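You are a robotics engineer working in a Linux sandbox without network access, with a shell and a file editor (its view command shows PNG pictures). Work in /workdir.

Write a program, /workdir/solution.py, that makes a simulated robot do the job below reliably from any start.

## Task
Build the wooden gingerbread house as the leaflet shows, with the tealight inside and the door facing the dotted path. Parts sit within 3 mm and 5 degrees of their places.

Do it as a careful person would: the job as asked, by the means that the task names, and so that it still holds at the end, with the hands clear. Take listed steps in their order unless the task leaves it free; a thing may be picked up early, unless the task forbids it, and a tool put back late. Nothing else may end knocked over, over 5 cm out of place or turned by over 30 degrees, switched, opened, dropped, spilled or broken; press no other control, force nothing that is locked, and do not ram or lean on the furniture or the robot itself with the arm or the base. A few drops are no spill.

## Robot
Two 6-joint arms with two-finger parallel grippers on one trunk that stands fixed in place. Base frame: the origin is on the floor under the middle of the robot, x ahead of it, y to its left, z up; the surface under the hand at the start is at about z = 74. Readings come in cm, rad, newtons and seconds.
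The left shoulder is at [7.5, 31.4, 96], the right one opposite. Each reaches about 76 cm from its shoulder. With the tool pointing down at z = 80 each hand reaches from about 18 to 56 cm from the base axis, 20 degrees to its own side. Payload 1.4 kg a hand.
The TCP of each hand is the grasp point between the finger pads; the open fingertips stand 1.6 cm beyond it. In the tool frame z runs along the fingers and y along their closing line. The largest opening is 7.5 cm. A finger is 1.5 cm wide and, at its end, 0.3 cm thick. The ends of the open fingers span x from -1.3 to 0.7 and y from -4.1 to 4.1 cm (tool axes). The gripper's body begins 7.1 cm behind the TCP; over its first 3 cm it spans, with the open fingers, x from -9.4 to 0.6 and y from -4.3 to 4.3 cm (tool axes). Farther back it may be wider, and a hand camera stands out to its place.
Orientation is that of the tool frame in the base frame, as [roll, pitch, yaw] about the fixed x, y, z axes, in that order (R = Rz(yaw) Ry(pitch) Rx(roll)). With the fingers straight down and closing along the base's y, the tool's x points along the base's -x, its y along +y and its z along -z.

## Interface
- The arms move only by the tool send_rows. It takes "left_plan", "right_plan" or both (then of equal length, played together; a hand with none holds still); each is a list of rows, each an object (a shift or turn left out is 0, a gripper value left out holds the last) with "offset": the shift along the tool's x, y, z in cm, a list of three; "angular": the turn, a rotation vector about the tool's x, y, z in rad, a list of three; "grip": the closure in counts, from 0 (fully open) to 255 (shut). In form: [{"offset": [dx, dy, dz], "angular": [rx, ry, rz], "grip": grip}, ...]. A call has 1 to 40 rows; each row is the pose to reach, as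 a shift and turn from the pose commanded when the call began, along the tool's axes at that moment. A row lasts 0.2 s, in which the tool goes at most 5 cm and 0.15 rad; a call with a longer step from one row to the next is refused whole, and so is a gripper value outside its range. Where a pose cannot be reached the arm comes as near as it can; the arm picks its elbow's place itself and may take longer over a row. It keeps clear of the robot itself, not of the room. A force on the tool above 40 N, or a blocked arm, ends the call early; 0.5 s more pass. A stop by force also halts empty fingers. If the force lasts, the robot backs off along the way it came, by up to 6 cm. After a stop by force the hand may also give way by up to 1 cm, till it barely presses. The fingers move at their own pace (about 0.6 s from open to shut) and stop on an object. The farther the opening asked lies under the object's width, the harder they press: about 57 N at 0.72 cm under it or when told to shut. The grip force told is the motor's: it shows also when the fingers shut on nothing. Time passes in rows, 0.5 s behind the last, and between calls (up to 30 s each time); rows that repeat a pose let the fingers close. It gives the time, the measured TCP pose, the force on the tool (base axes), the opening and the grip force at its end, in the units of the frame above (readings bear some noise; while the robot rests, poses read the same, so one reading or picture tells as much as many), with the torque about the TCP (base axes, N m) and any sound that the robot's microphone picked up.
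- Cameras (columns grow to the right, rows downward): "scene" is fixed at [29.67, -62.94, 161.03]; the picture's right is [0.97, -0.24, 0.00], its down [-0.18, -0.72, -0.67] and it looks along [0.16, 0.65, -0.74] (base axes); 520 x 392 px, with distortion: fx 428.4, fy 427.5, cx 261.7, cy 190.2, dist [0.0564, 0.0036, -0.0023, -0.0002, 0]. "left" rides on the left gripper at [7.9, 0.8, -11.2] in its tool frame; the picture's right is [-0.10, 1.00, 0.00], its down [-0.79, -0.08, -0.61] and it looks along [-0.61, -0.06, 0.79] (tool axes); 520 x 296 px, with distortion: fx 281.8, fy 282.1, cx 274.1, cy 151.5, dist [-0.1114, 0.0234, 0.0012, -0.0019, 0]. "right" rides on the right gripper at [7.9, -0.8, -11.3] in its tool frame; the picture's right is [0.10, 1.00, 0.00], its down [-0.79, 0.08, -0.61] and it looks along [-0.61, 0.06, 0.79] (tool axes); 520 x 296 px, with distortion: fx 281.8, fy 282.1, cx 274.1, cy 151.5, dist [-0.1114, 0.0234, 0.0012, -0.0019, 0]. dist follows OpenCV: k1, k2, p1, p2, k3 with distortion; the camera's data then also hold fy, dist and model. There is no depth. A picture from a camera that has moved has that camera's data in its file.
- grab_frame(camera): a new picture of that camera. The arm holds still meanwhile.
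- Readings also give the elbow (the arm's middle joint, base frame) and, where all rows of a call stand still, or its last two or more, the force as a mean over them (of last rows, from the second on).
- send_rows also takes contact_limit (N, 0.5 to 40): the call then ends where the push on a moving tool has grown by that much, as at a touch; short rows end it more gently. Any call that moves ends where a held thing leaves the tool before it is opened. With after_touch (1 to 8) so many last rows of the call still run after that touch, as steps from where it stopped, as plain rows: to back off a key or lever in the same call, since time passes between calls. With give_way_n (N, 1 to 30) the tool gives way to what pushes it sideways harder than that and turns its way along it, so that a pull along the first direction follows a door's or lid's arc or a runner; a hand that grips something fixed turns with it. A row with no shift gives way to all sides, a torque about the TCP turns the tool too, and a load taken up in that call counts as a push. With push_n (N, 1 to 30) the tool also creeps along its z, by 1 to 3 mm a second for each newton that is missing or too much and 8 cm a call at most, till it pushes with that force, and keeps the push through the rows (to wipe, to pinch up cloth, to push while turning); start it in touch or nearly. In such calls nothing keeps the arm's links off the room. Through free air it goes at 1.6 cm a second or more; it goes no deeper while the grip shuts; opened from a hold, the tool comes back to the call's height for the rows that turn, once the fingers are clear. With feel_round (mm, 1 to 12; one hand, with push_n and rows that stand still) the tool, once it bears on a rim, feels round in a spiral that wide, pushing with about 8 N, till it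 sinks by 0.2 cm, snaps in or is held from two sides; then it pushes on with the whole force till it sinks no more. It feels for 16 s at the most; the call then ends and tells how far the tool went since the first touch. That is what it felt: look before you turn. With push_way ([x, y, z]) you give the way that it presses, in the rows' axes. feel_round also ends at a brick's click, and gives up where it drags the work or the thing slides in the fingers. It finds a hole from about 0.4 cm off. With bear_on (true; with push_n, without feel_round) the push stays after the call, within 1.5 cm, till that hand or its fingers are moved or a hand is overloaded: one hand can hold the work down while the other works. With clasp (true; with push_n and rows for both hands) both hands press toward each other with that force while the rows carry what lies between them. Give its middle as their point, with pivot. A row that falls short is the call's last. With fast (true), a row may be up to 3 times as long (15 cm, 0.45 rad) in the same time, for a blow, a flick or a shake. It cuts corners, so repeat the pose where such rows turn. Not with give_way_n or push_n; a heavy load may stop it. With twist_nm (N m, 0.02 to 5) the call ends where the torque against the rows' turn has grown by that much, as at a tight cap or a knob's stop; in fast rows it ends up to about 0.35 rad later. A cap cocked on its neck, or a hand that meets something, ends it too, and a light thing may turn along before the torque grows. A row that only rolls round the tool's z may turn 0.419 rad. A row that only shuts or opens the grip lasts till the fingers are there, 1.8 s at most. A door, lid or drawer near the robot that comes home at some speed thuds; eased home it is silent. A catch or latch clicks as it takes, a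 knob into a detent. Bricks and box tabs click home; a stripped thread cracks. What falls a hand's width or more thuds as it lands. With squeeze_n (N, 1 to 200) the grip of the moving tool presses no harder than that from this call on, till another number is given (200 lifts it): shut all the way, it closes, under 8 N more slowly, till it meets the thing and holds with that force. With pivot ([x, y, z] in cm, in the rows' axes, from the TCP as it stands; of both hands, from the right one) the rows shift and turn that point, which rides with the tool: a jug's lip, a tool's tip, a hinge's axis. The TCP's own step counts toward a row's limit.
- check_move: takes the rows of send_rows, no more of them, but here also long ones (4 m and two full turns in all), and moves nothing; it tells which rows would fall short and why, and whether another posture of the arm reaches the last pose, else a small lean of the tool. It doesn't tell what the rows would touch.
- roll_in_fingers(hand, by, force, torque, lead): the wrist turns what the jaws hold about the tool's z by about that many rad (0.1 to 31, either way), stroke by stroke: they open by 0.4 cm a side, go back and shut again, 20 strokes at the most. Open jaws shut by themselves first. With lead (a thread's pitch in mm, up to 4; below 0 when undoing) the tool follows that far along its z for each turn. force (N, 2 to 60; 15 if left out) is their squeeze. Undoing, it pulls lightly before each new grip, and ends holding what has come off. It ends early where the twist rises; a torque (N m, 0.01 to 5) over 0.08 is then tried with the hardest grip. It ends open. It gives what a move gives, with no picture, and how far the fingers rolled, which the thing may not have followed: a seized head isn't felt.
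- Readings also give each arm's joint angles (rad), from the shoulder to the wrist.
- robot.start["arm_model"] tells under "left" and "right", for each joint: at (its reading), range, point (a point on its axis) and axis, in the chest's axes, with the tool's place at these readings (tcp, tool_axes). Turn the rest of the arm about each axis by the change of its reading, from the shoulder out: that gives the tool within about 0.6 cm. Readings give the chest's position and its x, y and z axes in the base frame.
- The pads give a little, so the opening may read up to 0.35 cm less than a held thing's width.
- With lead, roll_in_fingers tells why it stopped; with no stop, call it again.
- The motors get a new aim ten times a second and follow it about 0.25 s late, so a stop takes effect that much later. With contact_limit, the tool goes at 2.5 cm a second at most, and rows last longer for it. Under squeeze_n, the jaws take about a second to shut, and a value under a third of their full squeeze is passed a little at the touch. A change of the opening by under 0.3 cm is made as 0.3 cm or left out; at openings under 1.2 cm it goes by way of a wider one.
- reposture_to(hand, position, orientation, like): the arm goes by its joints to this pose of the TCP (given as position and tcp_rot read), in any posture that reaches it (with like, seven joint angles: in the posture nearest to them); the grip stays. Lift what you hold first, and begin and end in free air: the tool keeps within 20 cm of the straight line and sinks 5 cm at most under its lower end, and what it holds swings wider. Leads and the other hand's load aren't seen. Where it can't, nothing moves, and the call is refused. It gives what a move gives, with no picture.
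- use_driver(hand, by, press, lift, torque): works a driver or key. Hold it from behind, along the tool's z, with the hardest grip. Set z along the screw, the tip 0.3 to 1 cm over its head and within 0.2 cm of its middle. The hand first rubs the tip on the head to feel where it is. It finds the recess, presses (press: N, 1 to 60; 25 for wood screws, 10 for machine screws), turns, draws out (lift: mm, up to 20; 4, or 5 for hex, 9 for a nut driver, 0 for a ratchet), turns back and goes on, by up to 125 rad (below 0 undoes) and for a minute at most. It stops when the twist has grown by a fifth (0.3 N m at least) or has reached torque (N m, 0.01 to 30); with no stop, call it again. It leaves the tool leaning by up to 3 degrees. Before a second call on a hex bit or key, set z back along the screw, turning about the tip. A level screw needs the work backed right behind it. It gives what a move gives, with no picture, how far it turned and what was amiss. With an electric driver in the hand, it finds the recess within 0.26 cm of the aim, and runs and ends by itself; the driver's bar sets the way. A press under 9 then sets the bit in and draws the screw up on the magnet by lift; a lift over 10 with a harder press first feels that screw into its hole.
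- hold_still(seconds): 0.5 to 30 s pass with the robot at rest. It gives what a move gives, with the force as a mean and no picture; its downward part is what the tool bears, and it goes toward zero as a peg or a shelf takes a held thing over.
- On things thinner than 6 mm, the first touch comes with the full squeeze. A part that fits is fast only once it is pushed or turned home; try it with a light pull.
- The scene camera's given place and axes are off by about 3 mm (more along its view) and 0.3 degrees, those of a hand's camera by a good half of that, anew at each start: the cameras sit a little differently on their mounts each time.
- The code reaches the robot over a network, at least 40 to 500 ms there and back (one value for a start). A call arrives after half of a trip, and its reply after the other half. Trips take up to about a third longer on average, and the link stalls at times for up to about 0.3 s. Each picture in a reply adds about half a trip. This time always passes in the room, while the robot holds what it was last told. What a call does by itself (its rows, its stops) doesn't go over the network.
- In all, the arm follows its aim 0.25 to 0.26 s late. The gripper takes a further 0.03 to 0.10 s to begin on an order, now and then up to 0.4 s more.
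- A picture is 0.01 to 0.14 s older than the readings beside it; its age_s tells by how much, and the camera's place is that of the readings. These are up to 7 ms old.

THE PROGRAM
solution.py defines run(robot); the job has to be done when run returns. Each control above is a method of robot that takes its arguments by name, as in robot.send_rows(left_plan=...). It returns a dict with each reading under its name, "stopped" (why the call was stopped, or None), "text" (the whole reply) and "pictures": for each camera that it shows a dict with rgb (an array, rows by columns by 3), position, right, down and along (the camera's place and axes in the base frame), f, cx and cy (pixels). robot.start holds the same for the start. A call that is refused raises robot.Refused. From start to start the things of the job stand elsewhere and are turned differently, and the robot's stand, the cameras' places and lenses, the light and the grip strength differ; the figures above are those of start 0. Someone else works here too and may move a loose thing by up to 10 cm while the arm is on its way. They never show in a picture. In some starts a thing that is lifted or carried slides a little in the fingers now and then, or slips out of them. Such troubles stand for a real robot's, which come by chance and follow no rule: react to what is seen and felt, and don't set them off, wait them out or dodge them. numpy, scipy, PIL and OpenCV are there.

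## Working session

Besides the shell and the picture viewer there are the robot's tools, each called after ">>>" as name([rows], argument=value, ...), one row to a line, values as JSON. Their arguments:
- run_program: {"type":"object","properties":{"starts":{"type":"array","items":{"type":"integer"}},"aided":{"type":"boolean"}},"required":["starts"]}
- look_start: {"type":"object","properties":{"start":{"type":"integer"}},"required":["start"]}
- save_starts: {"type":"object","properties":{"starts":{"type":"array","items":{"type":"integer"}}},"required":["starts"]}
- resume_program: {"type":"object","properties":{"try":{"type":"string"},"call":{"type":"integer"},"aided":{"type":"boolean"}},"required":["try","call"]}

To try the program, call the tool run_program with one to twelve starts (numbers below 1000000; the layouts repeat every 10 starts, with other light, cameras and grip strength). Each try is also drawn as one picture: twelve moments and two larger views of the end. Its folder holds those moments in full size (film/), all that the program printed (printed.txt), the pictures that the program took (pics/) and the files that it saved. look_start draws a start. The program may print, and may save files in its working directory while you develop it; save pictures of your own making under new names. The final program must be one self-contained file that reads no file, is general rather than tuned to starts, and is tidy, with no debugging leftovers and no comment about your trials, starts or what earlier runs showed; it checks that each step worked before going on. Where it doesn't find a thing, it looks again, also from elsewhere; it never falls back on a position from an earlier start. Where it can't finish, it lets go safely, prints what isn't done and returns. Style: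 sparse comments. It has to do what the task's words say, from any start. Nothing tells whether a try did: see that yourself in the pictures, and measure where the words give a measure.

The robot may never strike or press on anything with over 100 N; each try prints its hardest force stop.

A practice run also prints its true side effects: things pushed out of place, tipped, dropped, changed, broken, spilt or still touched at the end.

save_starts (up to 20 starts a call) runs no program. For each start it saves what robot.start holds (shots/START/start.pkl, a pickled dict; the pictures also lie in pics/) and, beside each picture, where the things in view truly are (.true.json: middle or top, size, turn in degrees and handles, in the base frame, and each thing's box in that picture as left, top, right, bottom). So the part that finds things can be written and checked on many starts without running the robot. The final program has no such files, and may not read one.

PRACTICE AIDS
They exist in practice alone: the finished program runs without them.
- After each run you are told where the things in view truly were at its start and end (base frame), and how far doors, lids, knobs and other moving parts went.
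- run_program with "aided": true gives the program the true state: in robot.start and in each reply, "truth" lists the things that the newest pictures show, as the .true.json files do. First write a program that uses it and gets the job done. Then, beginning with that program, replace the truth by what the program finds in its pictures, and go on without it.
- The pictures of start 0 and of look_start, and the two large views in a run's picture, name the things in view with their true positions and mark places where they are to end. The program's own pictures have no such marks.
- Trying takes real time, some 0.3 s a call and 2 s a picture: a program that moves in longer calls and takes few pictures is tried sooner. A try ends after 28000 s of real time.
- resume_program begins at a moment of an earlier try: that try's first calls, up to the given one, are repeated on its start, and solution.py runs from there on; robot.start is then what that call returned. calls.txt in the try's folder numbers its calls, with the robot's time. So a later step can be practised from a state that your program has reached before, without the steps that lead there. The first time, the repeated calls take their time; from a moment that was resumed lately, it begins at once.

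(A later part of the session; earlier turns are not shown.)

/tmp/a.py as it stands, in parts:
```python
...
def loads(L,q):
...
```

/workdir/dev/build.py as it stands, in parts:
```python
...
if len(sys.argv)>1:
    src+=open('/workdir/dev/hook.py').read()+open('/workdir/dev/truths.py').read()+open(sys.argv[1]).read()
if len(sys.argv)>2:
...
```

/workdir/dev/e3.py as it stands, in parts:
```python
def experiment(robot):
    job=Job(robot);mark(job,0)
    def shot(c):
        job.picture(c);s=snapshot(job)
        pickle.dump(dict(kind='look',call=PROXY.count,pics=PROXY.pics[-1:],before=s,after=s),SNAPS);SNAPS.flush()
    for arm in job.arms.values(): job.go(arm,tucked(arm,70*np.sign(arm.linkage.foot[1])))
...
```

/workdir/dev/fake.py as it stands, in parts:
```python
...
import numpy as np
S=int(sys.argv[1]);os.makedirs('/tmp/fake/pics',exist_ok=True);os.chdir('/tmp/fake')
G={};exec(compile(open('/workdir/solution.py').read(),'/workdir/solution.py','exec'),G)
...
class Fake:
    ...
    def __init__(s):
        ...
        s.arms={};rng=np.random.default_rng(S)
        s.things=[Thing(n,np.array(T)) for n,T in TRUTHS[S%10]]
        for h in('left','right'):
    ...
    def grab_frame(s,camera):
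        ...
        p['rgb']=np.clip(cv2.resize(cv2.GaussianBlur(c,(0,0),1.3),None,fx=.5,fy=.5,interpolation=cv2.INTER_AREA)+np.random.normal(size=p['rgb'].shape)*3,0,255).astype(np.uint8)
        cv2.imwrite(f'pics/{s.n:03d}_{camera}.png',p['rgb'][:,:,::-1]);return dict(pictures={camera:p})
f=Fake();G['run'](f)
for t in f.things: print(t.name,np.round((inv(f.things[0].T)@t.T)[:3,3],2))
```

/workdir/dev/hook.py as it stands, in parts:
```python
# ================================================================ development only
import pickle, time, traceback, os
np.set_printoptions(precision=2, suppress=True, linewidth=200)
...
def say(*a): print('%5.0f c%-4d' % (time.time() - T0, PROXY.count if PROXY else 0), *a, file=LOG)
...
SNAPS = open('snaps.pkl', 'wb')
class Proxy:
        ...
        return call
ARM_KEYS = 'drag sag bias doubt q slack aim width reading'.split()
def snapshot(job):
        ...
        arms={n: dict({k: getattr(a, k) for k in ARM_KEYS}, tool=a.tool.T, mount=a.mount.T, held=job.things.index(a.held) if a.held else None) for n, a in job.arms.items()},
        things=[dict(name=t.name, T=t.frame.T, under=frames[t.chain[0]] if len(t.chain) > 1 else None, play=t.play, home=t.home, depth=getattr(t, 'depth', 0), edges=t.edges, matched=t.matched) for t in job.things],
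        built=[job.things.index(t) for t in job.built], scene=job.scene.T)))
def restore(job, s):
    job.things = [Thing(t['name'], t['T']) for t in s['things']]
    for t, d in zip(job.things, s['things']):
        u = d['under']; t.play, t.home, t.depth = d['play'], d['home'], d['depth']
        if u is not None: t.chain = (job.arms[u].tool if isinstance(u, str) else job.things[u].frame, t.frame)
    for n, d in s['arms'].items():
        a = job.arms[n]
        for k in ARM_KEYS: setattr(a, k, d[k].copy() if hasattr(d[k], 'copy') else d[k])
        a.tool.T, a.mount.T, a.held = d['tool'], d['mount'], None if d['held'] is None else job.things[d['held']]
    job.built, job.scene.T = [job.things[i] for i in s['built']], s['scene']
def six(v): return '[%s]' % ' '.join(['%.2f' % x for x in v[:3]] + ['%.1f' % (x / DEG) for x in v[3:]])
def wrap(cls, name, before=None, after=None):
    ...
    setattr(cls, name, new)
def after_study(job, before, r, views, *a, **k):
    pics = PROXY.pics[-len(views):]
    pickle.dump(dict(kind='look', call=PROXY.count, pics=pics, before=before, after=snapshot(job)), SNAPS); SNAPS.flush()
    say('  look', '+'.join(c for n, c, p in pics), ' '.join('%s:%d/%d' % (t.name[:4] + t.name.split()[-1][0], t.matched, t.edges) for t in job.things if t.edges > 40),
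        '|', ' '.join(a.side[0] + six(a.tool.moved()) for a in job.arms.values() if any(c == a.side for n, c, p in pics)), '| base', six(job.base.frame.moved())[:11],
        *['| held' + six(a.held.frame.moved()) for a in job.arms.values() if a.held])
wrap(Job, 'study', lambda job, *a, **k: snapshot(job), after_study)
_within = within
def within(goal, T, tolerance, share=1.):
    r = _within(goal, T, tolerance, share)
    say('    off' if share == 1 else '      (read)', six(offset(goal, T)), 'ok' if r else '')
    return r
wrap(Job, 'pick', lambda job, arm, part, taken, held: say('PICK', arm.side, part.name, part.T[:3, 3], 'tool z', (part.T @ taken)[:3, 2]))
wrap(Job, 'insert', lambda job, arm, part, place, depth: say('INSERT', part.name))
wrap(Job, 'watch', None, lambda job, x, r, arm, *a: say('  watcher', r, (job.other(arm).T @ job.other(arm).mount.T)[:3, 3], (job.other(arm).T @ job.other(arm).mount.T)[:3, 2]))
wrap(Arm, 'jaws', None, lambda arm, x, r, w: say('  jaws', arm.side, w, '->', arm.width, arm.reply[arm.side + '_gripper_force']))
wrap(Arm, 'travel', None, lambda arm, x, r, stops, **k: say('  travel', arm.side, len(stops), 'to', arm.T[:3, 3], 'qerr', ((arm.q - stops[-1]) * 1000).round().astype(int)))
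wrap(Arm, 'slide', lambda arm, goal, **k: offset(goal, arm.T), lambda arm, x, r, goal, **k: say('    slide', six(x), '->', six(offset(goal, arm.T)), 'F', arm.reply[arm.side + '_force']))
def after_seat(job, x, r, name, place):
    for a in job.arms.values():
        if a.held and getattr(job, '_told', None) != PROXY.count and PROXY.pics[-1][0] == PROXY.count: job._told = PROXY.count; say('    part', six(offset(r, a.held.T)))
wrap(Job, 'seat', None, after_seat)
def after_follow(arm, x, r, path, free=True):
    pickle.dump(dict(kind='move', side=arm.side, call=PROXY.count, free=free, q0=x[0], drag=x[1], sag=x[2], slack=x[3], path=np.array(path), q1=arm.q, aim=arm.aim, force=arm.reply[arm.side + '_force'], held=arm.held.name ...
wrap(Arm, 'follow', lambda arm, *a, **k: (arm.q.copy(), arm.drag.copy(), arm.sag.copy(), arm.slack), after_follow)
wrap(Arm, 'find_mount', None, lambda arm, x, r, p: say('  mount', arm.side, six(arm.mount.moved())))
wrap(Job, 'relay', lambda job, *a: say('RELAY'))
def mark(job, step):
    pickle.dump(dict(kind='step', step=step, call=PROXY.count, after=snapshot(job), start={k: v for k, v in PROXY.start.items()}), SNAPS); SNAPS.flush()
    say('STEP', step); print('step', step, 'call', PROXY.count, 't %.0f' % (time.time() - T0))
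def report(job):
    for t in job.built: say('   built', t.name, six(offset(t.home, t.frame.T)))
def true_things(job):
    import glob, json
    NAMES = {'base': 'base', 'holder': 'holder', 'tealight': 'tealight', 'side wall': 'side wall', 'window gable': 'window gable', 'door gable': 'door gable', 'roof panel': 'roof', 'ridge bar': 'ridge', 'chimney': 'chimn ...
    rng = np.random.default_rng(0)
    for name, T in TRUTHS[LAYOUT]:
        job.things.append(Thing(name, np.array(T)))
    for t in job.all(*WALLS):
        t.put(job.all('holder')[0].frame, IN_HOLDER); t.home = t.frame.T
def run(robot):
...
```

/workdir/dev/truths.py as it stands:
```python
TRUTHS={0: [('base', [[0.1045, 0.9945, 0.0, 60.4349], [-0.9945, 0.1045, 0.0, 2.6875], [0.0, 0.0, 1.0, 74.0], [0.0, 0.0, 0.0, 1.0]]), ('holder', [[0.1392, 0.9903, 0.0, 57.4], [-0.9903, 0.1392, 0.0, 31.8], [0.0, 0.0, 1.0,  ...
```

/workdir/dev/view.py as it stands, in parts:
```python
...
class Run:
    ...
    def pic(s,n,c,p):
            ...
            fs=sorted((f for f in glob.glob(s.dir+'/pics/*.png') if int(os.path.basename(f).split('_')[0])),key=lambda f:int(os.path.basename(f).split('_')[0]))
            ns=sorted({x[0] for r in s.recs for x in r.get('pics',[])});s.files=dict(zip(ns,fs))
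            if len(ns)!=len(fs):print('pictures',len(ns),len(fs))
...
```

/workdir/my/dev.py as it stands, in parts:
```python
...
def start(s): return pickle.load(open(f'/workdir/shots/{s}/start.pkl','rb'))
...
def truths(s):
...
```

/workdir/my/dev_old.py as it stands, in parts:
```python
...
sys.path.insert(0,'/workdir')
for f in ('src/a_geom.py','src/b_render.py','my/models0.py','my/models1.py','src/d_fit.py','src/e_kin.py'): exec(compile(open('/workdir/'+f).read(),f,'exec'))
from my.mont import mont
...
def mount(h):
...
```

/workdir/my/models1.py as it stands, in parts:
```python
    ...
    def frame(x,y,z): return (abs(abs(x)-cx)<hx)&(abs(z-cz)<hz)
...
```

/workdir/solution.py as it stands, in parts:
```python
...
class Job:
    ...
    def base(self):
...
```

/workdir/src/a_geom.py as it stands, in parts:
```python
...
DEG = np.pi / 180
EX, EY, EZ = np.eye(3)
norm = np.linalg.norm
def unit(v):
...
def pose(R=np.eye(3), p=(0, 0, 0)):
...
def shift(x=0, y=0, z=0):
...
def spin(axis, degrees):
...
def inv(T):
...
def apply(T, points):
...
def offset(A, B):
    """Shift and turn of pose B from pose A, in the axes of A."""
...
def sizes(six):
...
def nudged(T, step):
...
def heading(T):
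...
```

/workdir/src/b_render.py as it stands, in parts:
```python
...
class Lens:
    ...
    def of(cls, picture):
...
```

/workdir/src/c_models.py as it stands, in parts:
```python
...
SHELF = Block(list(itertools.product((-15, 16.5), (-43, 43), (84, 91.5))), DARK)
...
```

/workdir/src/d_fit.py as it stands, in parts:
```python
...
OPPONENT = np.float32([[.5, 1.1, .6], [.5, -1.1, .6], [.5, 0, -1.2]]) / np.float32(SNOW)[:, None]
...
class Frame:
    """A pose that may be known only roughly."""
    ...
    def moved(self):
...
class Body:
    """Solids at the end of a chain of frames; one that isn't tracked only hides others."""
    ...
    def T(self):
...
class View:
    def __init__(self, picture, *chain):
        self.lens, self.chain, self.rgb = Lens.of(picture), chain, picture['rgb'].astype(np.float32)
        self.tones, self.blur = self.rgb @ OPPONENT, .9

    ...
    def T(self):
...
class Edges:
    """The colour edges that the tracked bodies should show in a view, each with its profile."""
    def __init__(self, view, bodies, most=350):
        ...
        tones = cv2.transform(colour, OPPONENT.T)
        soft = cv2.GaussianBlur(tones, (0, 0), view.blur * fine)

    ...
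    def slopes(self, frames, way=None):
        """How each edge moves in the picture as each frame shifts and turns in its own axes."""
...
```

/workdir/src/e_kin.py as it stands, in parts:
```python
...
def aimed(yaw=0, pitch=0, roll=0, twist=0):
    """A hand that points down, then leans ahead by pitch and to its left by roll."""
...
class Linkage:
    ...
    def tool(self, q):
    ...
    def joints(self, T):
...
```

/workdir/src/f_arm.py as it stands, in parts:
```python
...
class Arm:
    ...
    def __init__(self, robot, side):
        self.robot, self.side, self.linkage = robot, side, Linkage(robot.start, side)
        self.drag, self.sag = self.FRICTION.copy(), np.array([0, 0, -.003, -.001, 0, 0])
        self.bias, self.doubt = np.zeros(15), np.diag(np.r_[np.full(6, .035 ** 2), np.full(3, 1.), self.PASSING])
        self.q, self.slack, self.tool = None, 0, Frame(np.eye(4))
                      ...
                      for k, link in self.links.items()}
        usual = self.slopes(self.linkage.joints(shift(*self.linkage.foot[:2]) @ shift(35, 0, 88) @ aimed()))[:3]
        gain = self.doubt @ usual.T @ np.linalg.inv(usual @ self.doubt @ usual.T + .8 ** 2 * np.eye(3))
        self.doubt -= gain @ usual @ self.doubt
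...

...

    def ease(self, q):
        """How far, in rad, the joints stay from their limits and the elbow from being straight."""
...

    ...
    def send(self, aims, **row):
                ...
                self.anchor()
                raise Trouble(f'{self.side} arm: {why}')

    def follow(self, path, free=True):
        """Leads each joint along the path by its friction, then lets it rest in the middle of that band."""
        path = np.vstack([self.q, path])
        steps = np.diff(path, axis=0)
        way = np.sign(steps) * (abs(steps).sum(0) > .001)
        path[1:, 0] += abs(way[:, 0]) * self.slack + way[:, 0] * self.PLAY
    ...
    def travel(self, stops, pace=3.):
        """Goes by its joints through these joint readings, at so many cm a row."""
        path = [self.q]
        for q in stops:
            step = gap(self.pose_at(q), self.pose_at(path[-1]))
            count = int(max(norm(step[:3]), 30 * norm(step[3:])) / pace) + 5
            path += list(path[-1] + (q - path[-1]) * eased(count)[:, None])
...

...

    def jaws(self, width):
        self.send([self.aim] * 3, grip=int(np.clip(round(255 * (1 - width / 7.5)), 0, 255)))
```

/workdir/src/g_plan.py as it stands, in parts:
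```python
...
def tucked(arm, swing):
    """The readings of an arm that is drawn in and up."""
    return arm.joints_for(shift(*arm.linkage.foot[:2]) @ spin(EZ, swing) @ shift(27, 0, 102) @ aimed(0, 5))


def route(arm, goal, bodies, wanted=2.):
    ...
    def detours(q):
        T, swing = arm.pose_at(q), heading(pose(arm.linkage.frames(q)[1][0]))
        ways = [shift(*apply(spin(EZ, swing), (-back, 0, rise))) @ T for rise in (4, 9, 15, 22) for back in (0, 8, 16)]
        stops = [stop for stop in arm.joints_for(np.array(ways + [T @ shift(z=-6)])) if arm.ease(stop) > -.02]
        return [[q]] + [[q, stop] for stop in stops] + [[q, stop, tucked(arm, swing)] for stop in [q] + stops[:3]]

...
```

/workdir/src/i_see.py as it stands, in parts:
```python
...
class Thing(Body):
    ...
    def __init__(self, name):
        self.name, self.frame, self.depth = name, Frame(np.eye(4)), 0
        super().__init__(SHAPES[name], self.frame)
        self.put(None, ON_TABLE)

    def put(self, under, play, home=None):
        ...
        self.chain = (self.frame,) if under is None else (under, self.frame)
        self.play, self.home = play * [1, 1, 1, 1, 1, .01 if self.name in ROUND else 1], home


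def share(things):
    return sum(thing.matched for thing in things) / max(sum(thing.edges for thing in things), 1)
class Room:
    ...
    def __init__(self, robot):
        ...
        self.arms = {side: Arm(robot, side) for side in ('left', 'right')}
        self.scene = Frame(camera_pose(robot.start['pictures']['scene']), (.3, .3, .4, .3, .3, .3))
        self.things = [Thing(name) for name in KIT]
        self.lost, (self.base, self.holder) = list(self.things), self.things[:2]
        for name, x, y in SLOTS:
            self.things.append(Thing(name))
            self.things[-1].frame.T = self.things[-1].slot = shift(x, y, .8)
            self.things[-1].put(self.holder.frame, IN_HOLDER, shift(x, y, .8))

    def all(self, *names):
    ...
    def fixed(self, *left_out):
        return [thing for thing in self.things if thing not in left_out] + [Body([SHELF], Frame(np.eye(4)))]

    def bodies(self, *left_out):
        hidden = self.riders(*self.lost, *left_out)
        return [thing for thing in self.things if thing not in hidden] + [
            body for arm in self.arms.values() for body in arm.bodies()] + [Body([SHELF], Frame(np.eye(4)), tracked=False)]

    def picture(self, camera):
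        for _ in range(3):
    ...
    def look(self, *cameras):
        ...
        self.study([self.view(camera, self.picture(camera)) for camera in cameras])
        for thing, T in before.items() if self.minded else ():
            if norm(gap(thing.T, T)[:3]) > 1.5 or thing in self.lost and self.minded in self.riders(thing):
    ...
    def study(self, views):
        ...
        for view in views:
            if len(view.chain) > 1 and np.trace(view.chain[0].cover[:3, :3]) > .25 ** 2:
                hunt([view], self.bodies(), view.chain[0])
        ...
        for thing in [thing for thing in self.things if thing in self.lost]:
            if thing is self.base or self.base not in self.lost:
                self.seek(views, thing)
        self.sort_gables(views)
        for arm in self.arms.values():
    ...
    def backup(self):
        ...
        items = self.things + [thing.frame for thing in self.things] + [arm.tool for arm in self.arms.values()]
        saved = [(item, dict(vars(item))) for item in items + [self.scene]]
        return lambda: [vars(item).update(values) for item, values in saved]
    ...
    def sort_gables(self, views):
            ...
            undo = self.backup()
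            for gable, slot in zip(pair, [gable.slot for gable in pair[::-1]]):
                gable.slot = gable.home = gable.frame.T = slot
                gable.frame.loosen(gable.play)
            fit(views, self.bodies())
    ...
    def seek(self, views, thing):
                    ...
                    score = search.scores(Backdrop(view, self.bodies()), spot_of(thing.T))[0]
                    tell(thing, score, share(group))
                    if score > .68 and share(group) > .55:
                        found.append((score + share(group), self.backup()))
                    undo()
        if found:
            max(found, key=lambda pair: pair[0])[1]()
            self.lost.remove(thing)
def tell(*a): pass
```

```bash
cd /workdir && python - <<'EOF'
p='src/i_see.py';s=open(p).read()
s=s.replace("        self.scene = Frame(camera_pose(robot.start['pictures']['scene']), (.3, .3, .4, .3, .3, .3))\n","")
s=s.replace('''    def bodies(self, *left_out):
        hidden = self.riders(*self.lost, *left_out)
        return [thing for thing in self.things if thing not in hidden] + [
            body for arm in self.arms.values() for body in arm.bodies()] + [Body([SHELF], Frame(np.eye(4)), tracked=False)]
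''','''    def bodies(self, *left_out):
        arms = [body for arm in self.arms.values() for body in arm.bodies()]
        return self.fixed(*self.riders(*self.lost, *left_out)) + arms
''')
s=s.replace("+ [Body([SHELF], Frame(np.eye(4)))]","+ [Body([SHELF], Frame(np.eye(4)), tracked=False)]")
a=s.index('    def picture(');b=s.index('        for thing, T in before.items()')
s=s[:a]+'''    def view(self, arm):
        for _ in range(3):
            reply, before = self.robot.grab_frame(camera=arm.side), [each.q for each in self.arms.values()]
            for each in self.arms.values():
                each.read(reply)
            if np.allclose(before, [each.q for each in self.arms.values()], atol=.006):
                break
        return View(reply['pictures'][arm.side], arm.tool, arm.mount)

    def look(self, *arms):
        """Updates all poses from new pictures; a change that spoils the plan is trouble."""
        before = {thing: thing.T for thing in self.things if len(thing.chain) == 1 and thing not in self.lost}
        self.study([self.view(arm) for arm in arms])
'''+s[b:]
s=s.replace("if len(view.chain) > 1 and np.trace(","if np.trace(")
s=s.replace('''            if thing is self.base or self.base not in self.lost:
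                self.seek(views, thing)
''','''            if self.seek(views, thing):
                self.lost.remove(thing)
''')
s=s.replace("for item in items + [self.scene]]","for item in items]")
s=s.replace("if score > .68 and share(group) > .55:","if score > .6 and score + share(group) / 2 > .97:")
s=s.replace('''        if found:
            max(found, key=lambda pair: pair[0])[1]()
            self.lost.remove(thing)
def tell(*a): pass
''','''        if found:
            max(found, key=lambda pair: pair[0])[1]()
        return bool(found)
''')
s=s.replace("                    tell(thing, score, share(group))\n","")
s=s.replace('''        self.name, self.frame, self.depth = name, Frame(np.eye(4)), 0
''','''        self.name, self.frame, self.depth, self.origin = name, Frame(np.eye(4)), 0, None
''')
s=s.replace('''            self.things.append(Thing(name))
            self.things[-1].frame.T = self.things[-1].slot = shift(x, y, .8)
            self.things[-1].put(self.holder.frame, IN_HOLDER, shift(x, y, .8))
''','''            wall = Thing(name)
            wall.frame.T = wall.origin = shift(x, y, .8)
            wall.put(self.holder.frame, IN_HOLDER, wall.origin)
            self.things.append(wall)
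''')
s=s.replace('''            for gable, slot in zip(pair, [gable.slot for gable in pair[::-1]]):
                gable.slot = gable.home = gable.frame.T = slot
''','''            for gable, slot in zip(pair, [gable.origin for gable in pair[::-1]]):
                gable.origin = gable.home = gable.frame.T = slot
''')
open(p,'w').write(s)

p='src/d_fit.py';s=open(p).read()
s=s.replace("self.lens, self.chain, self.rgb = Lens.of(picture), chain, picture['rgb'].astype(np.float32)\n        self.tones, self.blur = self.rgb @ OPPONENT, .9",
 "self.picture, self.lens, self.chain = picture, Lens.of(picture), chain\n        self.rgb = picture['rgb'].astype(np.float32)\n        self.tones = self.rgb @ OPPONENT")
s=s.replace("view.blur * fine",".9 * fine")
open(p,'w').write(s)

p='src/f_arm.py';s=open(p).read()
s=s.replace('''                raise Trouble(f'{self.side} arm: {why}')
''','''                raise Trouble(f'{self.side} arm: {why}')
            if self.has_lost():
                raise Trouble(f'the {self.held.name} slipped out')

    def has_lost(self):
        return self.held and self.width < .4 * PINCH[self.held.name][1]
''')
s=s.replace("        self.robot, self.side, self.linkage = robot, side, Linkage(robot.start, side)\n","        self.robot, self.side, self.linkage = robot, side, Linkage(robot.start, side)\n        self.outward = np.sign(self.linkage.foot[1])\n")
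s=s.replace('''        usual = self.slopes(self.linkage.joints(shift(*self.linkage.foot[:2]) @ shift(35, 0, 88) @ aimed()))[:3]
''','''        usual = self.slopes(self.post(0, 33, 92, 0))[:3]
''')
s=s.replace('''    def ease(self, q):''','''    def post(self, swing, reach, height, pitch, roll=0, twist=0):
        """Joint readings for a pose that is given about the shoulder, mirrored for the right arm."""
        spot = shift(*self.linkage.foot[:2]) @ spin(EZ, self.outward * swing) @ shift(reach, 0, height)
        return self.joints_for(spot @ aimed(0, pitch, self.outward * roll, self.outward * twist))

    def ease(self, q):''')
open(p,'w').write(s)

p='src/g_plan.py';s=open(p).read()
s=s.replace('''    return arm.joints_for(shift(*arm.linkage.foot[:2]) @ spin(EZ, swing) @ shift(27, 0, 102) @ aimed(0, 5))''','''    return arm.post(swing, 27, 102, 5)''')
s=s.replace("T, swing = arm.pose_at(q), heading(pose(arm.linkage.frames(q)[1][0]))","T, swing = arm.pose_at(q), heading(arm.linkage.frames(q)[1][0])")
s=s.replace("return [[q]] + [[q, stop] for stop in stops] + [[q, stop, tucked(arm, swing)] for stop in [q] + stops[:3]]",
 "high = tucked(arm, arm.outward * swing)\n        return [[q]] + [[q, stop] for stop in stops] + [[q, stop, high] for stop in [q] + stops[:3]]")
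open(p,'w').write(s)
EOF
cat > src/j_job.py <<'EOF'


# ---------------------------------------------------------------- the job

HOVER = .35
# Posts to look from: swing, reach, height, pitch, roll and twist.
SURVEY = [(-25, 28, 100, 5), (-25, 34, 94, 22, 12, -15), (-5, 30, 96, 0, -15, -30), (0, 38, 100, 18),
          (22, 28, 100, 5), (-50, 30, 102, 5), (-40, 42, 101, 15), (-20, 21, 100, -15), (-30, 42, 98, -5, -20)]


def grip_tolerance(name):
    return (.3, .1, .2, 2, 4, 2) if name == 'side wall' else (.15, .1, .15, 2, 4, 8 if name in ROUND else 3)


def fit_tolerance(name):
    if name in ROUND:
        return .08, .08, .15, 2, 2, 30
    return (.1, .1, .15, 1.5, .8, .8) if name in WALLS else (.1, .07, .15, 1, 2, .7)


def knowledge(picture, camera, part, bodies):
    """What a picture from there would tell about the part's pose among the other bodies."""
    eye = Frame(camera)
    edges = Edges(View(picture, eye), [part] + bodies, most=150)
    H = np.diag(np.tile(sizes([1, 1, 1, 10, 10, 10]) ** -2, 2))
    if len(edges.owner):
        J = edges.slopes([part.chain[0], eye]) * np.minimum(edges.strength, 1.2)[:, None]
        H += J.T @ J / 4
    return np.linalg.inv(np.linalg.inv(H)[:6, :6])


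class Job(Room):
    def __init__(self, robot):
        super().__init__(robot)
        self.grips = {name: Grips(name) for name in PINCH}

    # ---- moving

    def go(self, arm, q):
        other = self.other(arm)
        if arm.ease(q) < -.05:
            raise Trouble(f'{arm.side} arm: too far')
        apart = clearances(*arm.balls(q, arm.width), other.bodies(), 6).min() > 5
        stops = route(arm, q, self.fixed(arm.held) + other.bodies()) if apart else None
        if stops is None:
            self.park(other)
            stops = route(arm, q, self.fixed(arm.held) + other.bodies())
        if stops is None:
            raise Trouble(f'{arm.side} arm: no clear way')
        arm.travel(stops)

    def park(self, arm):
        goal = tucked(arm, 45)
        if abs(arm.q - goal).max() > .1:
            stops = route(arm, goal, self.fixed(arm.held) + self.other(arm).bodies())
            if stops is None:
                raise Trouble(f'{arm.side} arm: no clear way back')
            arm.travel(stops)

    def align(self, arm, riding, goal, tolerance, eyes):
        """Moves and looks by turns till the hand, or what it holds, is at the goal."""
        for slack in (1, 1, 1.2, 1.5, 2, 3):
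            arm.reach(inv(arm.T) @ riding.T, goal(), tolerance)
            self.look(*eyes)
            if within(goal(), riding.T, tolerance, slack):
                return
        raise Trouble(f'{arm.side} arm: cannot be lined up')

    # ---- looking round

    def sight(self, arm):
        """Finds the base with one hand; gives the hand's place as seen from the base, and as read."""
        for post in SURVEY:
            self.go(arm, arm.post(*post))
            view = self.view(arm)
            arm.expect()
            if self.seek([view], self.base):
                return apply(inv(self.base.T), arm.tool.T[:3, 3]), arm.T[:3, 3]
        raise Trouble('the base is not to be seen')

    def begin(self):
        """The hands' readings are better in place than in turn, so it takes both to fix the base."""
        seen, read = np.transpose([self.sight(arm) for arm in self.arms.values()], (1, 0, 2)) @ (1, 1j, 0)
        yaw = np.angle((read[1] - read[0]) / (seen[1] - seen[0]))
        spot = (read - seen * np.exp(1j * yaw)).mean()
        self.base.frame.T = shift(spot.real, spot.imag, TABLE) @ spin(EZ, yaw / DEG)
        self.lost.remove(self.base)
        for arm in self.arms.values():
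            pictures = [self.robot.start['pictures'][arm.side]]
            for post in SURVEY[:3]:
                self.go(arm, arm.post(*post))
                view = self.view(arm)
                pictures.append(view.picture)
                arm.find_mount(pictures)
                self.study([view])

    def survey(self):
        """Looks from one post after another, the nearest first, till nothing is missing."""
        def distance(option):
            arm, q = option
            focus = apply(arm.pose_at(q) @ arm.mount.T, (0, -4, 40))
            return min(norm((thing.T[:3, 3] - focus)[:2]) for thing in self.lost) + 20 * bool(arm.held)

        options = [(arm, arm.post(*post)) for post in SURVEY for arm in self.arms.values()]
        while self.lost and options:
            options.sort(key=distance)
            arm, q = options.pop(0)
            if clearances(*arm.balls(q, arm.width), self.fixed(arm.held)).min() > 2:
                self.go(arm, q)
                self.look(arm)
        if self.lost:
            raise Trouble(f'the {self.lost[0].name} is not to be seen')

    def watch(self, arm, part, hover, seat):
        """Puts the other hand's camera where it best sees the part come down; gives the arms to look with."""
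        watcher, riding = self.other(arm), inv(part.frame.T)
        poses = arm.joints_for(np.array([hover @ riding, seat @ riding, seat @ riding @ shift(z=-BACK_OFF)]))
        focus = apply(hover, (0, 0, 1))
        cameras = np.array([shift(*focus) @ spin(EZ, azimuth) @ spin(EY, slope) @ shift(-far) @ spin(EX, roll)
                            for azimuth in range(-120, 121, 15) for slope in range(10, 61, 10)
                            for far in (24, 29, 35) for roll in (-25, 0, 25)]) @ SIGHT @ spin(EX, 8)
        posts = np.vstack([watcher.q, watcher.joints_for(cameras @ inv(watcher.mount.T))])
        posts = posts[watcher.ease(posts) > .03]
        obstacles = self.fixed() + [body for q in (arm.q, *poses) for body in arm.bodies(q)]
        posts = posts[clearances(*watcher.balls(posts, watcher.width), obstacles).min(-1) > 2.4]

        ghost = Body(part.solids, Frame(hover))
        scenery = [Body(thing.solids, Frame(thing.T), tracked=thing in self.riders(self.minded))
                   for thing in self.things if thing is not part] + arm.bodies(poses[0])
        pictures = self.robot.start['pictures']
        known = knowledge(pictures[arm.side], hover @ riding @ arm.mount.T, ghost, scenery)

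        def doubt(q):
            more = knowledge(pictures[watcher.side], watcher.pose_at(q) @ watcher.mount.T, ghost,
                             scenery + watcher.bodies(q))
            spread = np.diag(np.linalg.inv(known + more)) / sizes(fit_tolerance(part.name)) ** 2
            return spread[:5 if part.name in ROUND else 6].sum() * (.6 if (q == watcher.q).all() else 1)

        picks = list(posts[:1])
        for _ in range(min(24, len(posts) - 1)):
            picks.append(posts[norm(posts[:, None] - np.array(picks), axis=2).min(1).argmax()])
        for q in sorted(picks, key=doubt):
            stops = route(watcher, q, self.fixed() + arm.bodies())
            if stops is not None:
                watcher.travel(stops)
                return arm, watcher
        self.park(watcher)
        return arm,

    # ---- taking

    def lift_of(self, part):
        if part in self.riders(self.base):
            return (part.depth + 1) * part.T[:3, 2]
        return (2.6 if part.name in WALLS else 1.5) * EZ

    def taking(self, arm, part):
        tools = part.T @ self.grips[part.name].taken
        return grip_scores(arm, part.name, tools, self.lift_of(part), self.fixed(part))

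    def fetch(self, name, end, drop):
        """Takes a part with a grip that also reaches its place, if need be by way of the other hand."""
        grips, parts = self.grips[name], [part for part in self.all(name) if part not in self.built]
        parts = [part for part in parts if part in self.riders(self.base)] or parts
        first = {(arm, part): self.taking(arm, part) for arm in self.arms.values() for part in parts}
        last = {(arm, part): grip_scores(arm, name, end @ grips.held, drop, self.fixed(part)) for arm, part in first}
        arm, part = max(first, key=lambda pair: grips.pair(first[pair], last[pair])[0])
        score, taken = grips.pair(first[arm, part], last[arm, part])
        if score < .15 and name not in WALLS and self.relay(first, last, score + .1):
            return self.fetch(name, end, drop)
        if score == -np.inf:
            raise Trouble(f'no hand reaches both the {name} and its place')
        self.pick(arm, part, taken)
        return arm

    def relay(self, first, last, least):
        """Sets a part down where a hand can take it with a better grip, if there is such a spot."""
        taker = max(last, key=lambda pair: last[pair].max())[0]
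        giver, part = max(first, key=lambda pair: first[pair].max() + .3 * (pair[0] is not taker))
        grips, others = self.grips[part.name], self.fixed(part)

        def rated(spot, bodies):
            given, taken = grips.pair(first[giver, part], grip_scores(giver, part.name, spot @ grips.held, 2 * EZ, bodies))
            onward = grips.pair(grip_scores(taker, part.name, spot @ grips.taken, 2 * EZ, bodies), last[taker, part])[0]
            return min(given, onward) + .1 * (given + onward), onward, taken, spot

        raised = [Body(body.solids, Frame(shift(z=2.5) @ body.T)) for body in others]
        points = filling(part.solids) + (0, 0, 2.5)
        spots = [shift(x, y, TABLE) @ spin(EZ, yaw) for x in range(27, 48, 4) for y in range(-20, 21, 4)
                 for yaw in range(0, period(part.name), 30)]
        spots = [spot for spot in spots if clearances(apply(spot, points), 0, raised).min() > 2]
        spots.sort(key=lambda spot: -rated(spot, [])[0])
        options = [option for option in (rated(spot, others) for spot in spots[:30])
                   if option[0] > -np.inf and option[1] > least]
        if options:
            taken, spot = max(options, key=lambda option: option[0])[2:]
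            self.pick(giver, part, taken)
            self.set_down(giver, spot)
        return bool(options)

    def pick(self, arm, part, taken):
        name, self.minded = part.name, part
        arm.jaws(opening(name))
        self.go(arm, arm.joints_for(part.T @ taken @ shift(z=-2 * BACK_OFF)))
        self.look(arm)
        for back in (BACK_OFF, 0):
            arm.way_out = arm.T
            self.align(arm, arm.tool, lambda: part.T @ taken @ shift(z=-back), grip_tolerance(name), [arm])
        arm.jaws(0)
        if not -.45 < arm.width - PINCH[name][1] < .3:
            raise Trouble(f'the {name} is not in the fingers')
        if len(part.chain) == 1:
            part.origin = part.T
        arm.way_out = shift(*self.lift_of(part)) @ arm.T
        part.put(arm.tool, 2 * IN_HAND)
        arm.held = part
        arm.withdraw()
        self.look(arm)
        part.put(arm.tool, IN_HAND)

    # ---- placing

    def face(self, arm, seat, drop):
        """Of the part's like sides, counts that one as its front which is easiest to bring to the seat."""
        part = arm.held
        frames = np.array([part.frame.T @ spin(EZ, yaw) for yaw in range(0, 360, period(part.name))])
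        scores = grip_scores(arm, part.name, seat @ np.linalg.inv(frames), drop, self.fixed(part))
        part.frame.T = frames[scores.argmax()]
        return scores.max() > NO_MARGIN

    def set_down(self, arm, spot):
        part = arm.held
        self.face(arm, spot, 2 * EZ)
        self.go(arm, arm.joints_for(shift(z=2) @ spot @ inv(part.frame.T)))
        self.look(arm)
        arm.way_out = arm.T
        self.align(arm, part, lambda: shift(z=.5) @ spot, (.6, .6, .25, 1.5, 1.5, 5), [arm])
        arm.slide(shift(z=TABLE - part.T[2, 3] - .25) @ arm.T, pace=.3, free=False)
        self.look(arm)
        part.lay(2 * ON_TABLE)
        arm.release()
        self.look(arm)
        part.put(None, ON_TABLE)

    def put_back(self, arm):
        part = arm.held
        if part.name not in WALLS:
            return self.set_down(arm, part.origin)
        self.minded = self.holder
        self.face(arm, self.holder.T @ part.origin, 3 * EZ)
        self.insert(arm, lambda: self.holder.T @ part.origin, 1.4)
        part.put(self.holder.frame, IN_HOLDER, part.origin)
        arm.release()

    def seat(self, name, place):
        """A place on the base, as the parts that carry it really stand."""
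        under = {'roof panel': WALLS[1:], 'ridge bar': WALLS[1:], 'chimney': ['ridge bar']}.get(name, ())
        carriers, step = self.all(*under), np.zeros(6)
        if carriers:
            points = np.array([(place[0, 3], thing.home[1, 3], place[2, 3]) for thing in carriers])
            real = np.array([apply(thing.frame.T @ inv(thing.home), point) for thing, point in zip(carriers, points)])
            step[:3] = (real - points).mean(0)
            if len(carriers) == 2:
                step[3:] = np.cross(unit(points[1] - points[0]), unit(real[1] - real[0]))
        return self.base.T @ nudged(place, step)

    def insert(self, arm, seat, depth):
        """Lowers the held part into a seat of that depth; gives the arms that see it."""
        part = arm.held

        def above(height):
            return seat() @ shift(z=height)

        def height():
            self.look(*eyes)
            return offset(seat(), part.T)[2]

        def lower(to):
            arm.slide(above(to) @ inv(part.T) @ arm.T, pace=.4, free=False)
            return height()

        self.go(arm, arm.joints_for(above(depth + 1.5) @ inv(part.frame.T)))
        self.other(arm).jaws(7.5)
        eyes = self.watch(arm, part, above(depth + HOVER), seat())
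        height()
        for attempt in range(4):
            self.align(arm, part, lambda: above(depth + HOVER), fit_tolerance(part.name), eyes)
            arm.way_out = shift(*.4 * seat()[:3, 2]) @ arm.T
            before, now = depth, lower(depth - .7)
            if now > max(depth - .3, .3) and (attempt or part.name in ROUND):
                arm.feel(-seat()[:3, 2])
                now = height()
            while now > .12 and before - now > .25:
                before, now = now, lower(max(now - 2, -.2))
            if now < .3:
                return eyes
            arm.withdraw()
            height()
        raise Trouble(f'the {part.name} does not go in')

    def place(self, arm, place, depth):
        part, self.minded = arm.held, self.base
        seat = functools.partial(self.seat, part.name, place)
        if not self.face(arm, seat(), (depth + 1.5) * seat()[:3, 2]):
            self.put_back(arm)
            raise Trouble(f'this grip does not bring the {part.name} to its place')
        eyes = self.insert(arm, seat, depth)
        part.put(self.base.frame, 3 * IN_PLACE)
        part.depth = depth
        arm.release()
        self.look(*eyes)
        if not sits(part, place):
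            raise Trouble(f'the {part.name} does not sit right')
        part.put(self.base.frame, IN_PLACE, place)
        self.built.append(part)

    # ---- the whole

    def recover(self):
        self.minded = None
        for arm in self.arms.values():
            if arm.has_lost():
                arm.held.lay(ON_TABLE)
                self.lost.append(arm.held)
                arm.held = None
            if not arm.held and arm.width < 4:
                arm.jaws(arm.width + 1.6)
            arm.withdraw()

    def build(self, name, place, depth):
        for tries_left in range(6, -1, -1):
            try:
                self.recover()
                self.survey()
                end = self.seat(name, place)
                busy = [arm for arm in self.arms.values() if arm.held]
                return self.place(busy[0] if busy else self.fetch(name, end, (depth + 1.5) * end[:3, 2]), place, depth)
            except Trouble:
                if not tries_left:
                    raise

    def leave(self):
        for arm in self.arms.values():
            with contextlib.suppress(Trouble):
                self.recover()
                if arm.held:
                    self.put_back(arm)
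        for arm in 2 * list(self.arms.values()):
            with contextlib.suppress(Trouble):
                self.park(arm)


def sits(part, place):
    return within(place, part.frame.T, (.3, .3, .25, 4, 4, 180 if part.name in ROUND else 4))


def run(robot):
    job = Job(robot)
    try:
        job.begin()
        for step in STEPS:
            job.build(*step)
    except Trouble as trouble:
        print(f'Stopped: {trouble}. Not in place:', ', '.join(step[0] for step in STEPS[len(job.built):]))
    job.leave()
EOF
python - <<'EOF'
p='/workdir/src/f_arm.py';s=open(p).read()
s=s.replace('''        """Goes by its joints through these joint readings, at so many cm a row."""
        path = [self.q]
''','''        """Goes by its joints through these joint readings, at so many cm a row."""
        if all(abs(q - self.q).max() < .03 for q in stops):
            return
        path = [self.q]
''')
s=s.replace('''    def jaws(self, width):
        self.send(''','''    def withdraw(self):
        way_out, self.way_out = self.way_out, None
        if way_out is not None:
            self.slide(way_out, pace=.5, free=False)

    def release(self):
        width, self.held, self.way_out = opening(self.held.name), None, self.T @ shift(z=-BACK_OFF)
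        self.jaws(width)
        self.withdraw()

    def jaws(self, width):
        if abs(width - self.width) > .2:
            self.send(''')
open(p,'w').write(s)
p='/workdir/src/i_see.py';s=open(p).read()
s=s.replace('''def share(things):''','''    def lay(self, play):
        self.put(None, play)
        self.frame.T = on_table(spot_of(self.T))[0]


def share(things):''').replace("else 1], home\n\n\n    def lay","else 1], home\n\n    def lay")
open(p,'w').write(s)
p='/workdir/src/a_geom.py';s=open(p).read()
s="import contextlib\n"+s
open(p,'w').write(s)

p='/workdir/dev/hook.py';s=open(p).read()
s=s.replace("ARM_KEYS = 'drag sag bias doubt q slack aim width reading'.split()","ARM_KEYS = 'drag sag bias doubt q slack aim width reading way_out'.split()")
s=s.replace("depth=getattr(t, 'depth', 0),","depth=t.depth, origin=t.origin,")
s=s.replace("scene=job.scene.T)))","lost=[job.things.index(t) for t in job.lost])))")
s=s.replace('''    job.things = [Thing(t['name'], t['T']) for t in s['things']]
    for t, d in zip(job.things, s['things']):
        u = d['under']; t.play, t.home, t.depth = d['play'], d['home'], d['depth']
''','''    job.things = [Thing(t['name']) for t in s['things']]; job.base, job.holder = job.things[:2] or (0, 0)
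    for t, d in zip(job.things, s['things']):
        u = d['under']; t.play, t.home, t.depth, t.origin, t.frame.T = d['play'], d['home'], d['depth'], d.get('origin'), d['T']
''')
s=s.replace("for k in ARM_KEYS: setattr(a, k, d[k].copy() if hasattr(d[k], 'copy') else d[k])","for k in ARM_KEYS: setattr(a, k, d[k].copy() if hasattr(d.get(k), 'copy') else d.get(k))")
s=s.replace("job.built, job.scene.T = [job.things[i] for i in s['built']], s['scene']","job.built, job.lost = [job.things[i] for i in s['built']], [job.things[i] for i in s.get('lost', [])]")
a=s.index("def after_study");
s=s[:a]+'''def after_study(job, before, r, views, *a, **k):
    pics = [next(x for x in PROXY.pics[::-1] if job.arms[x[1]].tool is v.chain[0]) for v in views]
    pickle.dump(dict(kind='look', call=PROXY.count, pics=pics, before=before, after=snapshot(job)), SNAPS); SNAPS.flush()
    say('  look', '+'.join(c[0] for n, c, p in pics), ' '.join('%s:%d/%d' % (t.name[:2], t.matched, t.edges) for t in job.things if t.edges > 40 and t not in job.riders(*job.lost)),
        '|', ' '.join(a.side[0] + six(a.tool.moved()) for a in job.arms.values() if any(c == a.side for n, c, p in pics)),
        *['| held' + six(offset(before['things'][job.things.index(a.held)]['T'], a.held.frame.T)) for a in job.arms.values() if a.held], *['LOST ' + t.name for t in job.lost])
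wrap(Room, 'study', lambda job, *a, **k: snapshot(job), after_study)
_within = within
def within(goal, T, tolerance, share=1.):
    r = _within(goal, T, tolerance, share)
    who = sys._getframe(1).f_code.co_name
    if who in ('align', 'sits'): say('    ' + who, six(offset(goal, T)), 'ok' if r else '')
    return r
wrap(Job, 'pick', lambda job, arm, part, taken: say('PICK', arm.side, part.name, part.T[:3, 3], 'tool z', (part.T @ taken)[:3, 2]))
wrap(Job, 'place', lambda job, arm, *a: say('PLACE', arm.held.name))
wrap(Job, 'put_back', lambda job, arm, *a: say('!PUT BACK', arm.held.name))
wrap(Job, 'watch', None, lambda job, x, r, arm, *a: say('  watcher', len(r), (job.other(arm).T @ job.other(arm).mount.T)[:3, 3], (job.other(arm).T @ job.other(arm).mount.T)[:3, 2]))
wrap(Arm, 'jaws', None, lambda arm, x, r, w: say('  jaws', arm.side, w, '->', arm.width, arm.reply[arm.side + '_gripper_force']))
wrap(Arm, 'travel', None, lambda arm, x, r, stops, **k: stops and say('  travel', arm.side, len(stops), 'to', arm.T[:3, 3], 'qerr', ((arm.q - stops[-1]) * 1000).round().astype(int)))
wrap(Arm, 'slide', lambda arm, goal, **k: offset(goal, arm.T), lambda arm, x, r, goal, **k: say('    slide', six(x), '->', six(offset(goal, arm.T)), 'F', arm.reply[arm.side + '_force'], 'w', arm.width))
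wrap(Arm, 'feel', lambda arm, way: say('  !FEEL'))
def after_seat(job, x, r, name, place):
    for a in job.arms.values():
        if a.held and getattr(job, '_told', None) != PROXY.count and PROXY.pics[-1][0] == PROXY.count: job._told = PROXY.count; say('    part', six(offset(r, a.held.T)))
wrap(Job, 'seat', None, after_seat)
def after_follow(arm, x, r, path, free=True):
    pickle.dump(dict(kind='move', side=arm.side, call=PROXY.count, free=free, q0=x[0], drag=x[1], sag=x[2], slack=x[3], path=np.array(path), q1=arm.q, aim=arm.aim, force=arm.reply[arm.side + '_force'], held=arm.held.name if arm.held else None), SNAPS)
wrap(Arm, 'follow', lambda arm, *a, **k: (arm.q.copy(), arm.drag.copy(), arm.sag.copy(), arm.slack), after_follow)
wrap(Arm, 'find_mount', None, lambda arm, x, r, p: say('  mount', arm.side, six(arm.mount.moved())))
wrap(Job, 'relay', lambda job, f, l, least: say('RELAY', least))
wrap(Job, 'begin', lambda job: mark(job, -1))
wrap(Job, 'build', lambda job, *a: mark(job, len(job.built)), lambda job, *a: report(job))
wrap(Job, 'recover', lambda job: pickle.dump(dict(kind='state', call=PROXY.count, after=snapshot(job)), SNAPS))
wrap(Room, 'seek', lambda job, v, t: t.T, lambda job, x, r, v, t: r and say('  %sfound' % '!'[:int(x[2, 3] > 1)], t.name, x[:2, 3], '->', t.T[:2, 3], '%.1f' % heading(t.T)))
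wrap(Room, 'gone', None, lambda job, x, r, v, t: r and say('  !gone', t.name, t.matched, t.edges))
wrap(Room, 'follow_slip', lambda job, v, p: (p.frame.T, p.matched), lambda job, x, r, v, p: x[0] is p.frame.T or say('  !slip', six(offset(x[0], p.frame.T)), x[1], '->', p.matched))
wrap(Trouble, '__init__', lambda e, *a: say('!TROUBLE', *a))
def mark(job, step):
    pickle.dump(dict(kind='step', step=step, call=PROXY.count, after=snapshot(job), **({'start': dict(PROXY.start)} if not hasattr(job, '_marked') else {})), SNAPS); SNAPS.flush()
    job._marked = 1; say('STEP', step)
def report(job):
    say('   built', ' '.join(t.name[:2] + six(offset(t.home, t.frame.T)) for t in job.built[-3:]))
experiment = run
def run(robot):
    global PROXY
    PROXY = Proxy(robot)
    try: experiment(PROXY)
    except Exception: say('!CRASH', traceback.format_exc()); print('crash')
    say('END')
def resumed(robot):
    import base64
    d = pickle.loads(base64.b64decode(RESUME)); start = d['start']
    for p in start['pictures'].values(): p['rgb'] = np.zeros(p['rgb'], np.uint8)
    class Still:
        def reposture_to(s, **k): return start
    still = Still(); still.start = start; robot.start = start
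    job = Job(still); job.robot = robot; robot.count = d['call']
    for a in job.arms.values(): a.robot = robot
    restore(job, d['after']); mark(job, -1)
    return job
'''
s=s.replace("import pickle, time, traceback, os","import pickle, time, traceback, os, sys")
open(p,'w').write(s)
p='/workdir/dev/build.py';s=open(p).read()
s=s.replace("+open('/workdir/dev/truths.py').read()","")
open(p,'w').write(s)
open('/workdir/dev/e0.py','w').write('')
open('/workdir/dev/er.py','w').write('''def experiment(robot):
    job=resumed(robot)
    for step in STEPS[len(job.built):]: job.build(*step)
    job.leave()
''')
p='/workdir/dev/fake.py';s=open(p).read()
s=s.replace("s.things=[Thing(n,np.array(T)) for n,T in TRUTHS[S%10]]","s.things=[Thing(n) for n,T in TRUTHS[S%10]]\n        for t,(n,T) in zip(s.things,TRUTHS[S%10]): t.frame.T=np.array(T)")
s=s.replace("return dict(pictures={camera:p})","return dict(s.r,pictures={camera:p})")
s=s.replace("os.makedirs('/tmp/fake/pics',exist_ok=True);os.chdir('/tmp/fake')","os.makedirs(f'/tmp/fake{S}/pics',exist_ok=True);os.chdir(f'/tmp/fake{S}')")
s=s.replace("for t in f.things: print(t.name,np.round((inv(f.things[0].T)@t.T)[:3,3],2))","print(S,' '.join('%s %.2f'%(t.name[:2],min(norm((inv(f.things[0].T)@t.T-p)[:3,3]) for n,p,d in STEPS if n==t.name)) for t in f.things[2:]))")
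open(p,'w').write(s)
p='/workdir/dev/view.py';s=open(p).read()
s=s.replace("ns=sorted({x[0] for r in s.recs for x in r.get('pics',[])});s.files=dict(zip(ns,fs))","off=0\n            ns=[int(l.split()[0]) for l in open(s.dir+'/calls.txt') if 'grab_frame' in l][-len(fs):];s.files=dict(zip(ns,fs))")
open(p,'w').write(s)
EOF
export OMP_NUM_THREADS=1 OPENBLAS_NUM_THREADS=1; python dev/build.py dev/e0.py && (timeout 560 python dev/fake.py 1 > /tmp/a.txt 2>&1 &) ; timeout 560 python dev/fake.py 7; sleep 10; cat /tmp/a.txt; grep -h '!\|RELAY\|END\|STEP' /tmp/fake7/log.txt /tmp/fake1/log.txt | cut -c1-150 | head -70
```

```text
Stopped: this grip does not bring the tealight to its place. Not in place: tealight, side wall, side wall, window gable, door gable, roof panel, roof panel, ridge bar, chimney, lamp post, fir, fir
7 te 17.78 si 26.98 si 15.40 wi 19.31 do 33.46 ro 17.02 ro 28.92 ri 25.19 ch 37.93 fi 14.85 fi 18.81 la 25.03
Stopped: right arm: no clear way. Not in place: tealight, side wall, side wall, window gable, door gable, roof panel, roof panel, ridge bar, chimney, lamp post, fir, fir
1 te 22.61 si 26.52 si 15.01 wi 19.93 do 31.42 ro 17.16 ro 33.71 ri 25.81 ch 35.57 fi 12.59 fi 21.45 la 29.33
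    0 c2    STEP -1
    8 c6      !found base [52.56  1.87] -> [51.55  0.98] -90.6
   33 c16   STEP 0
   37 c28   !PUT BACK tealight
   41 c38   !TROUBLE this grip does not bring the tealight to its place
   44 c47   !PUT BACK tealight
   47 c56   !TROUBLE this grip does not bring the tealight to its place
   50 c65   !PUT BACK tealight
   54 c75   !TROUBLE this grip does not bring the tealight to its place
   59 c92   !PUT BACK tealight
   62 c100  !TROUBLE left arm: too far
   67 c115  !PUT BACK tealight
   70 c125  !TROUBLE this grip does not bring the tealight to its place
   75 c142  !PUT BACK tealight
   78 c151  !TROUBLE this grip does not bring the tealight to its place
   82 c162  !PUT BACK tealight
   85 c171  !TROUBLE this grip does not bring the tealight to its place
   85 c172  END
    0 c2    STEP -1
    7 c6      !found base [54.9   2.98] -> [55.36  1.91] -97.2
   45 c16   STEP 0
   48 c28   !PUT BACK tealight
   51 c38   !TROUBLE this grip does not bring the tealight to its place
   52 c38   !TROUBLE right arm: no clear way
   54 c38   !TROUBLE right arm: no clear way
   55 c38   !TROUBLE right arm: no clear way
   56 c38   !TROUBLE right arm: no clear way
   57 c38   !TROUBLE right arm: no clear way
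   58 c38   !TROUBLE right arm: no clear way
   58 c38   !TROUBLE right arm: no clear way back
   58 c38   !TROUBLE right arm: no clear way back
   58 c38   END
```

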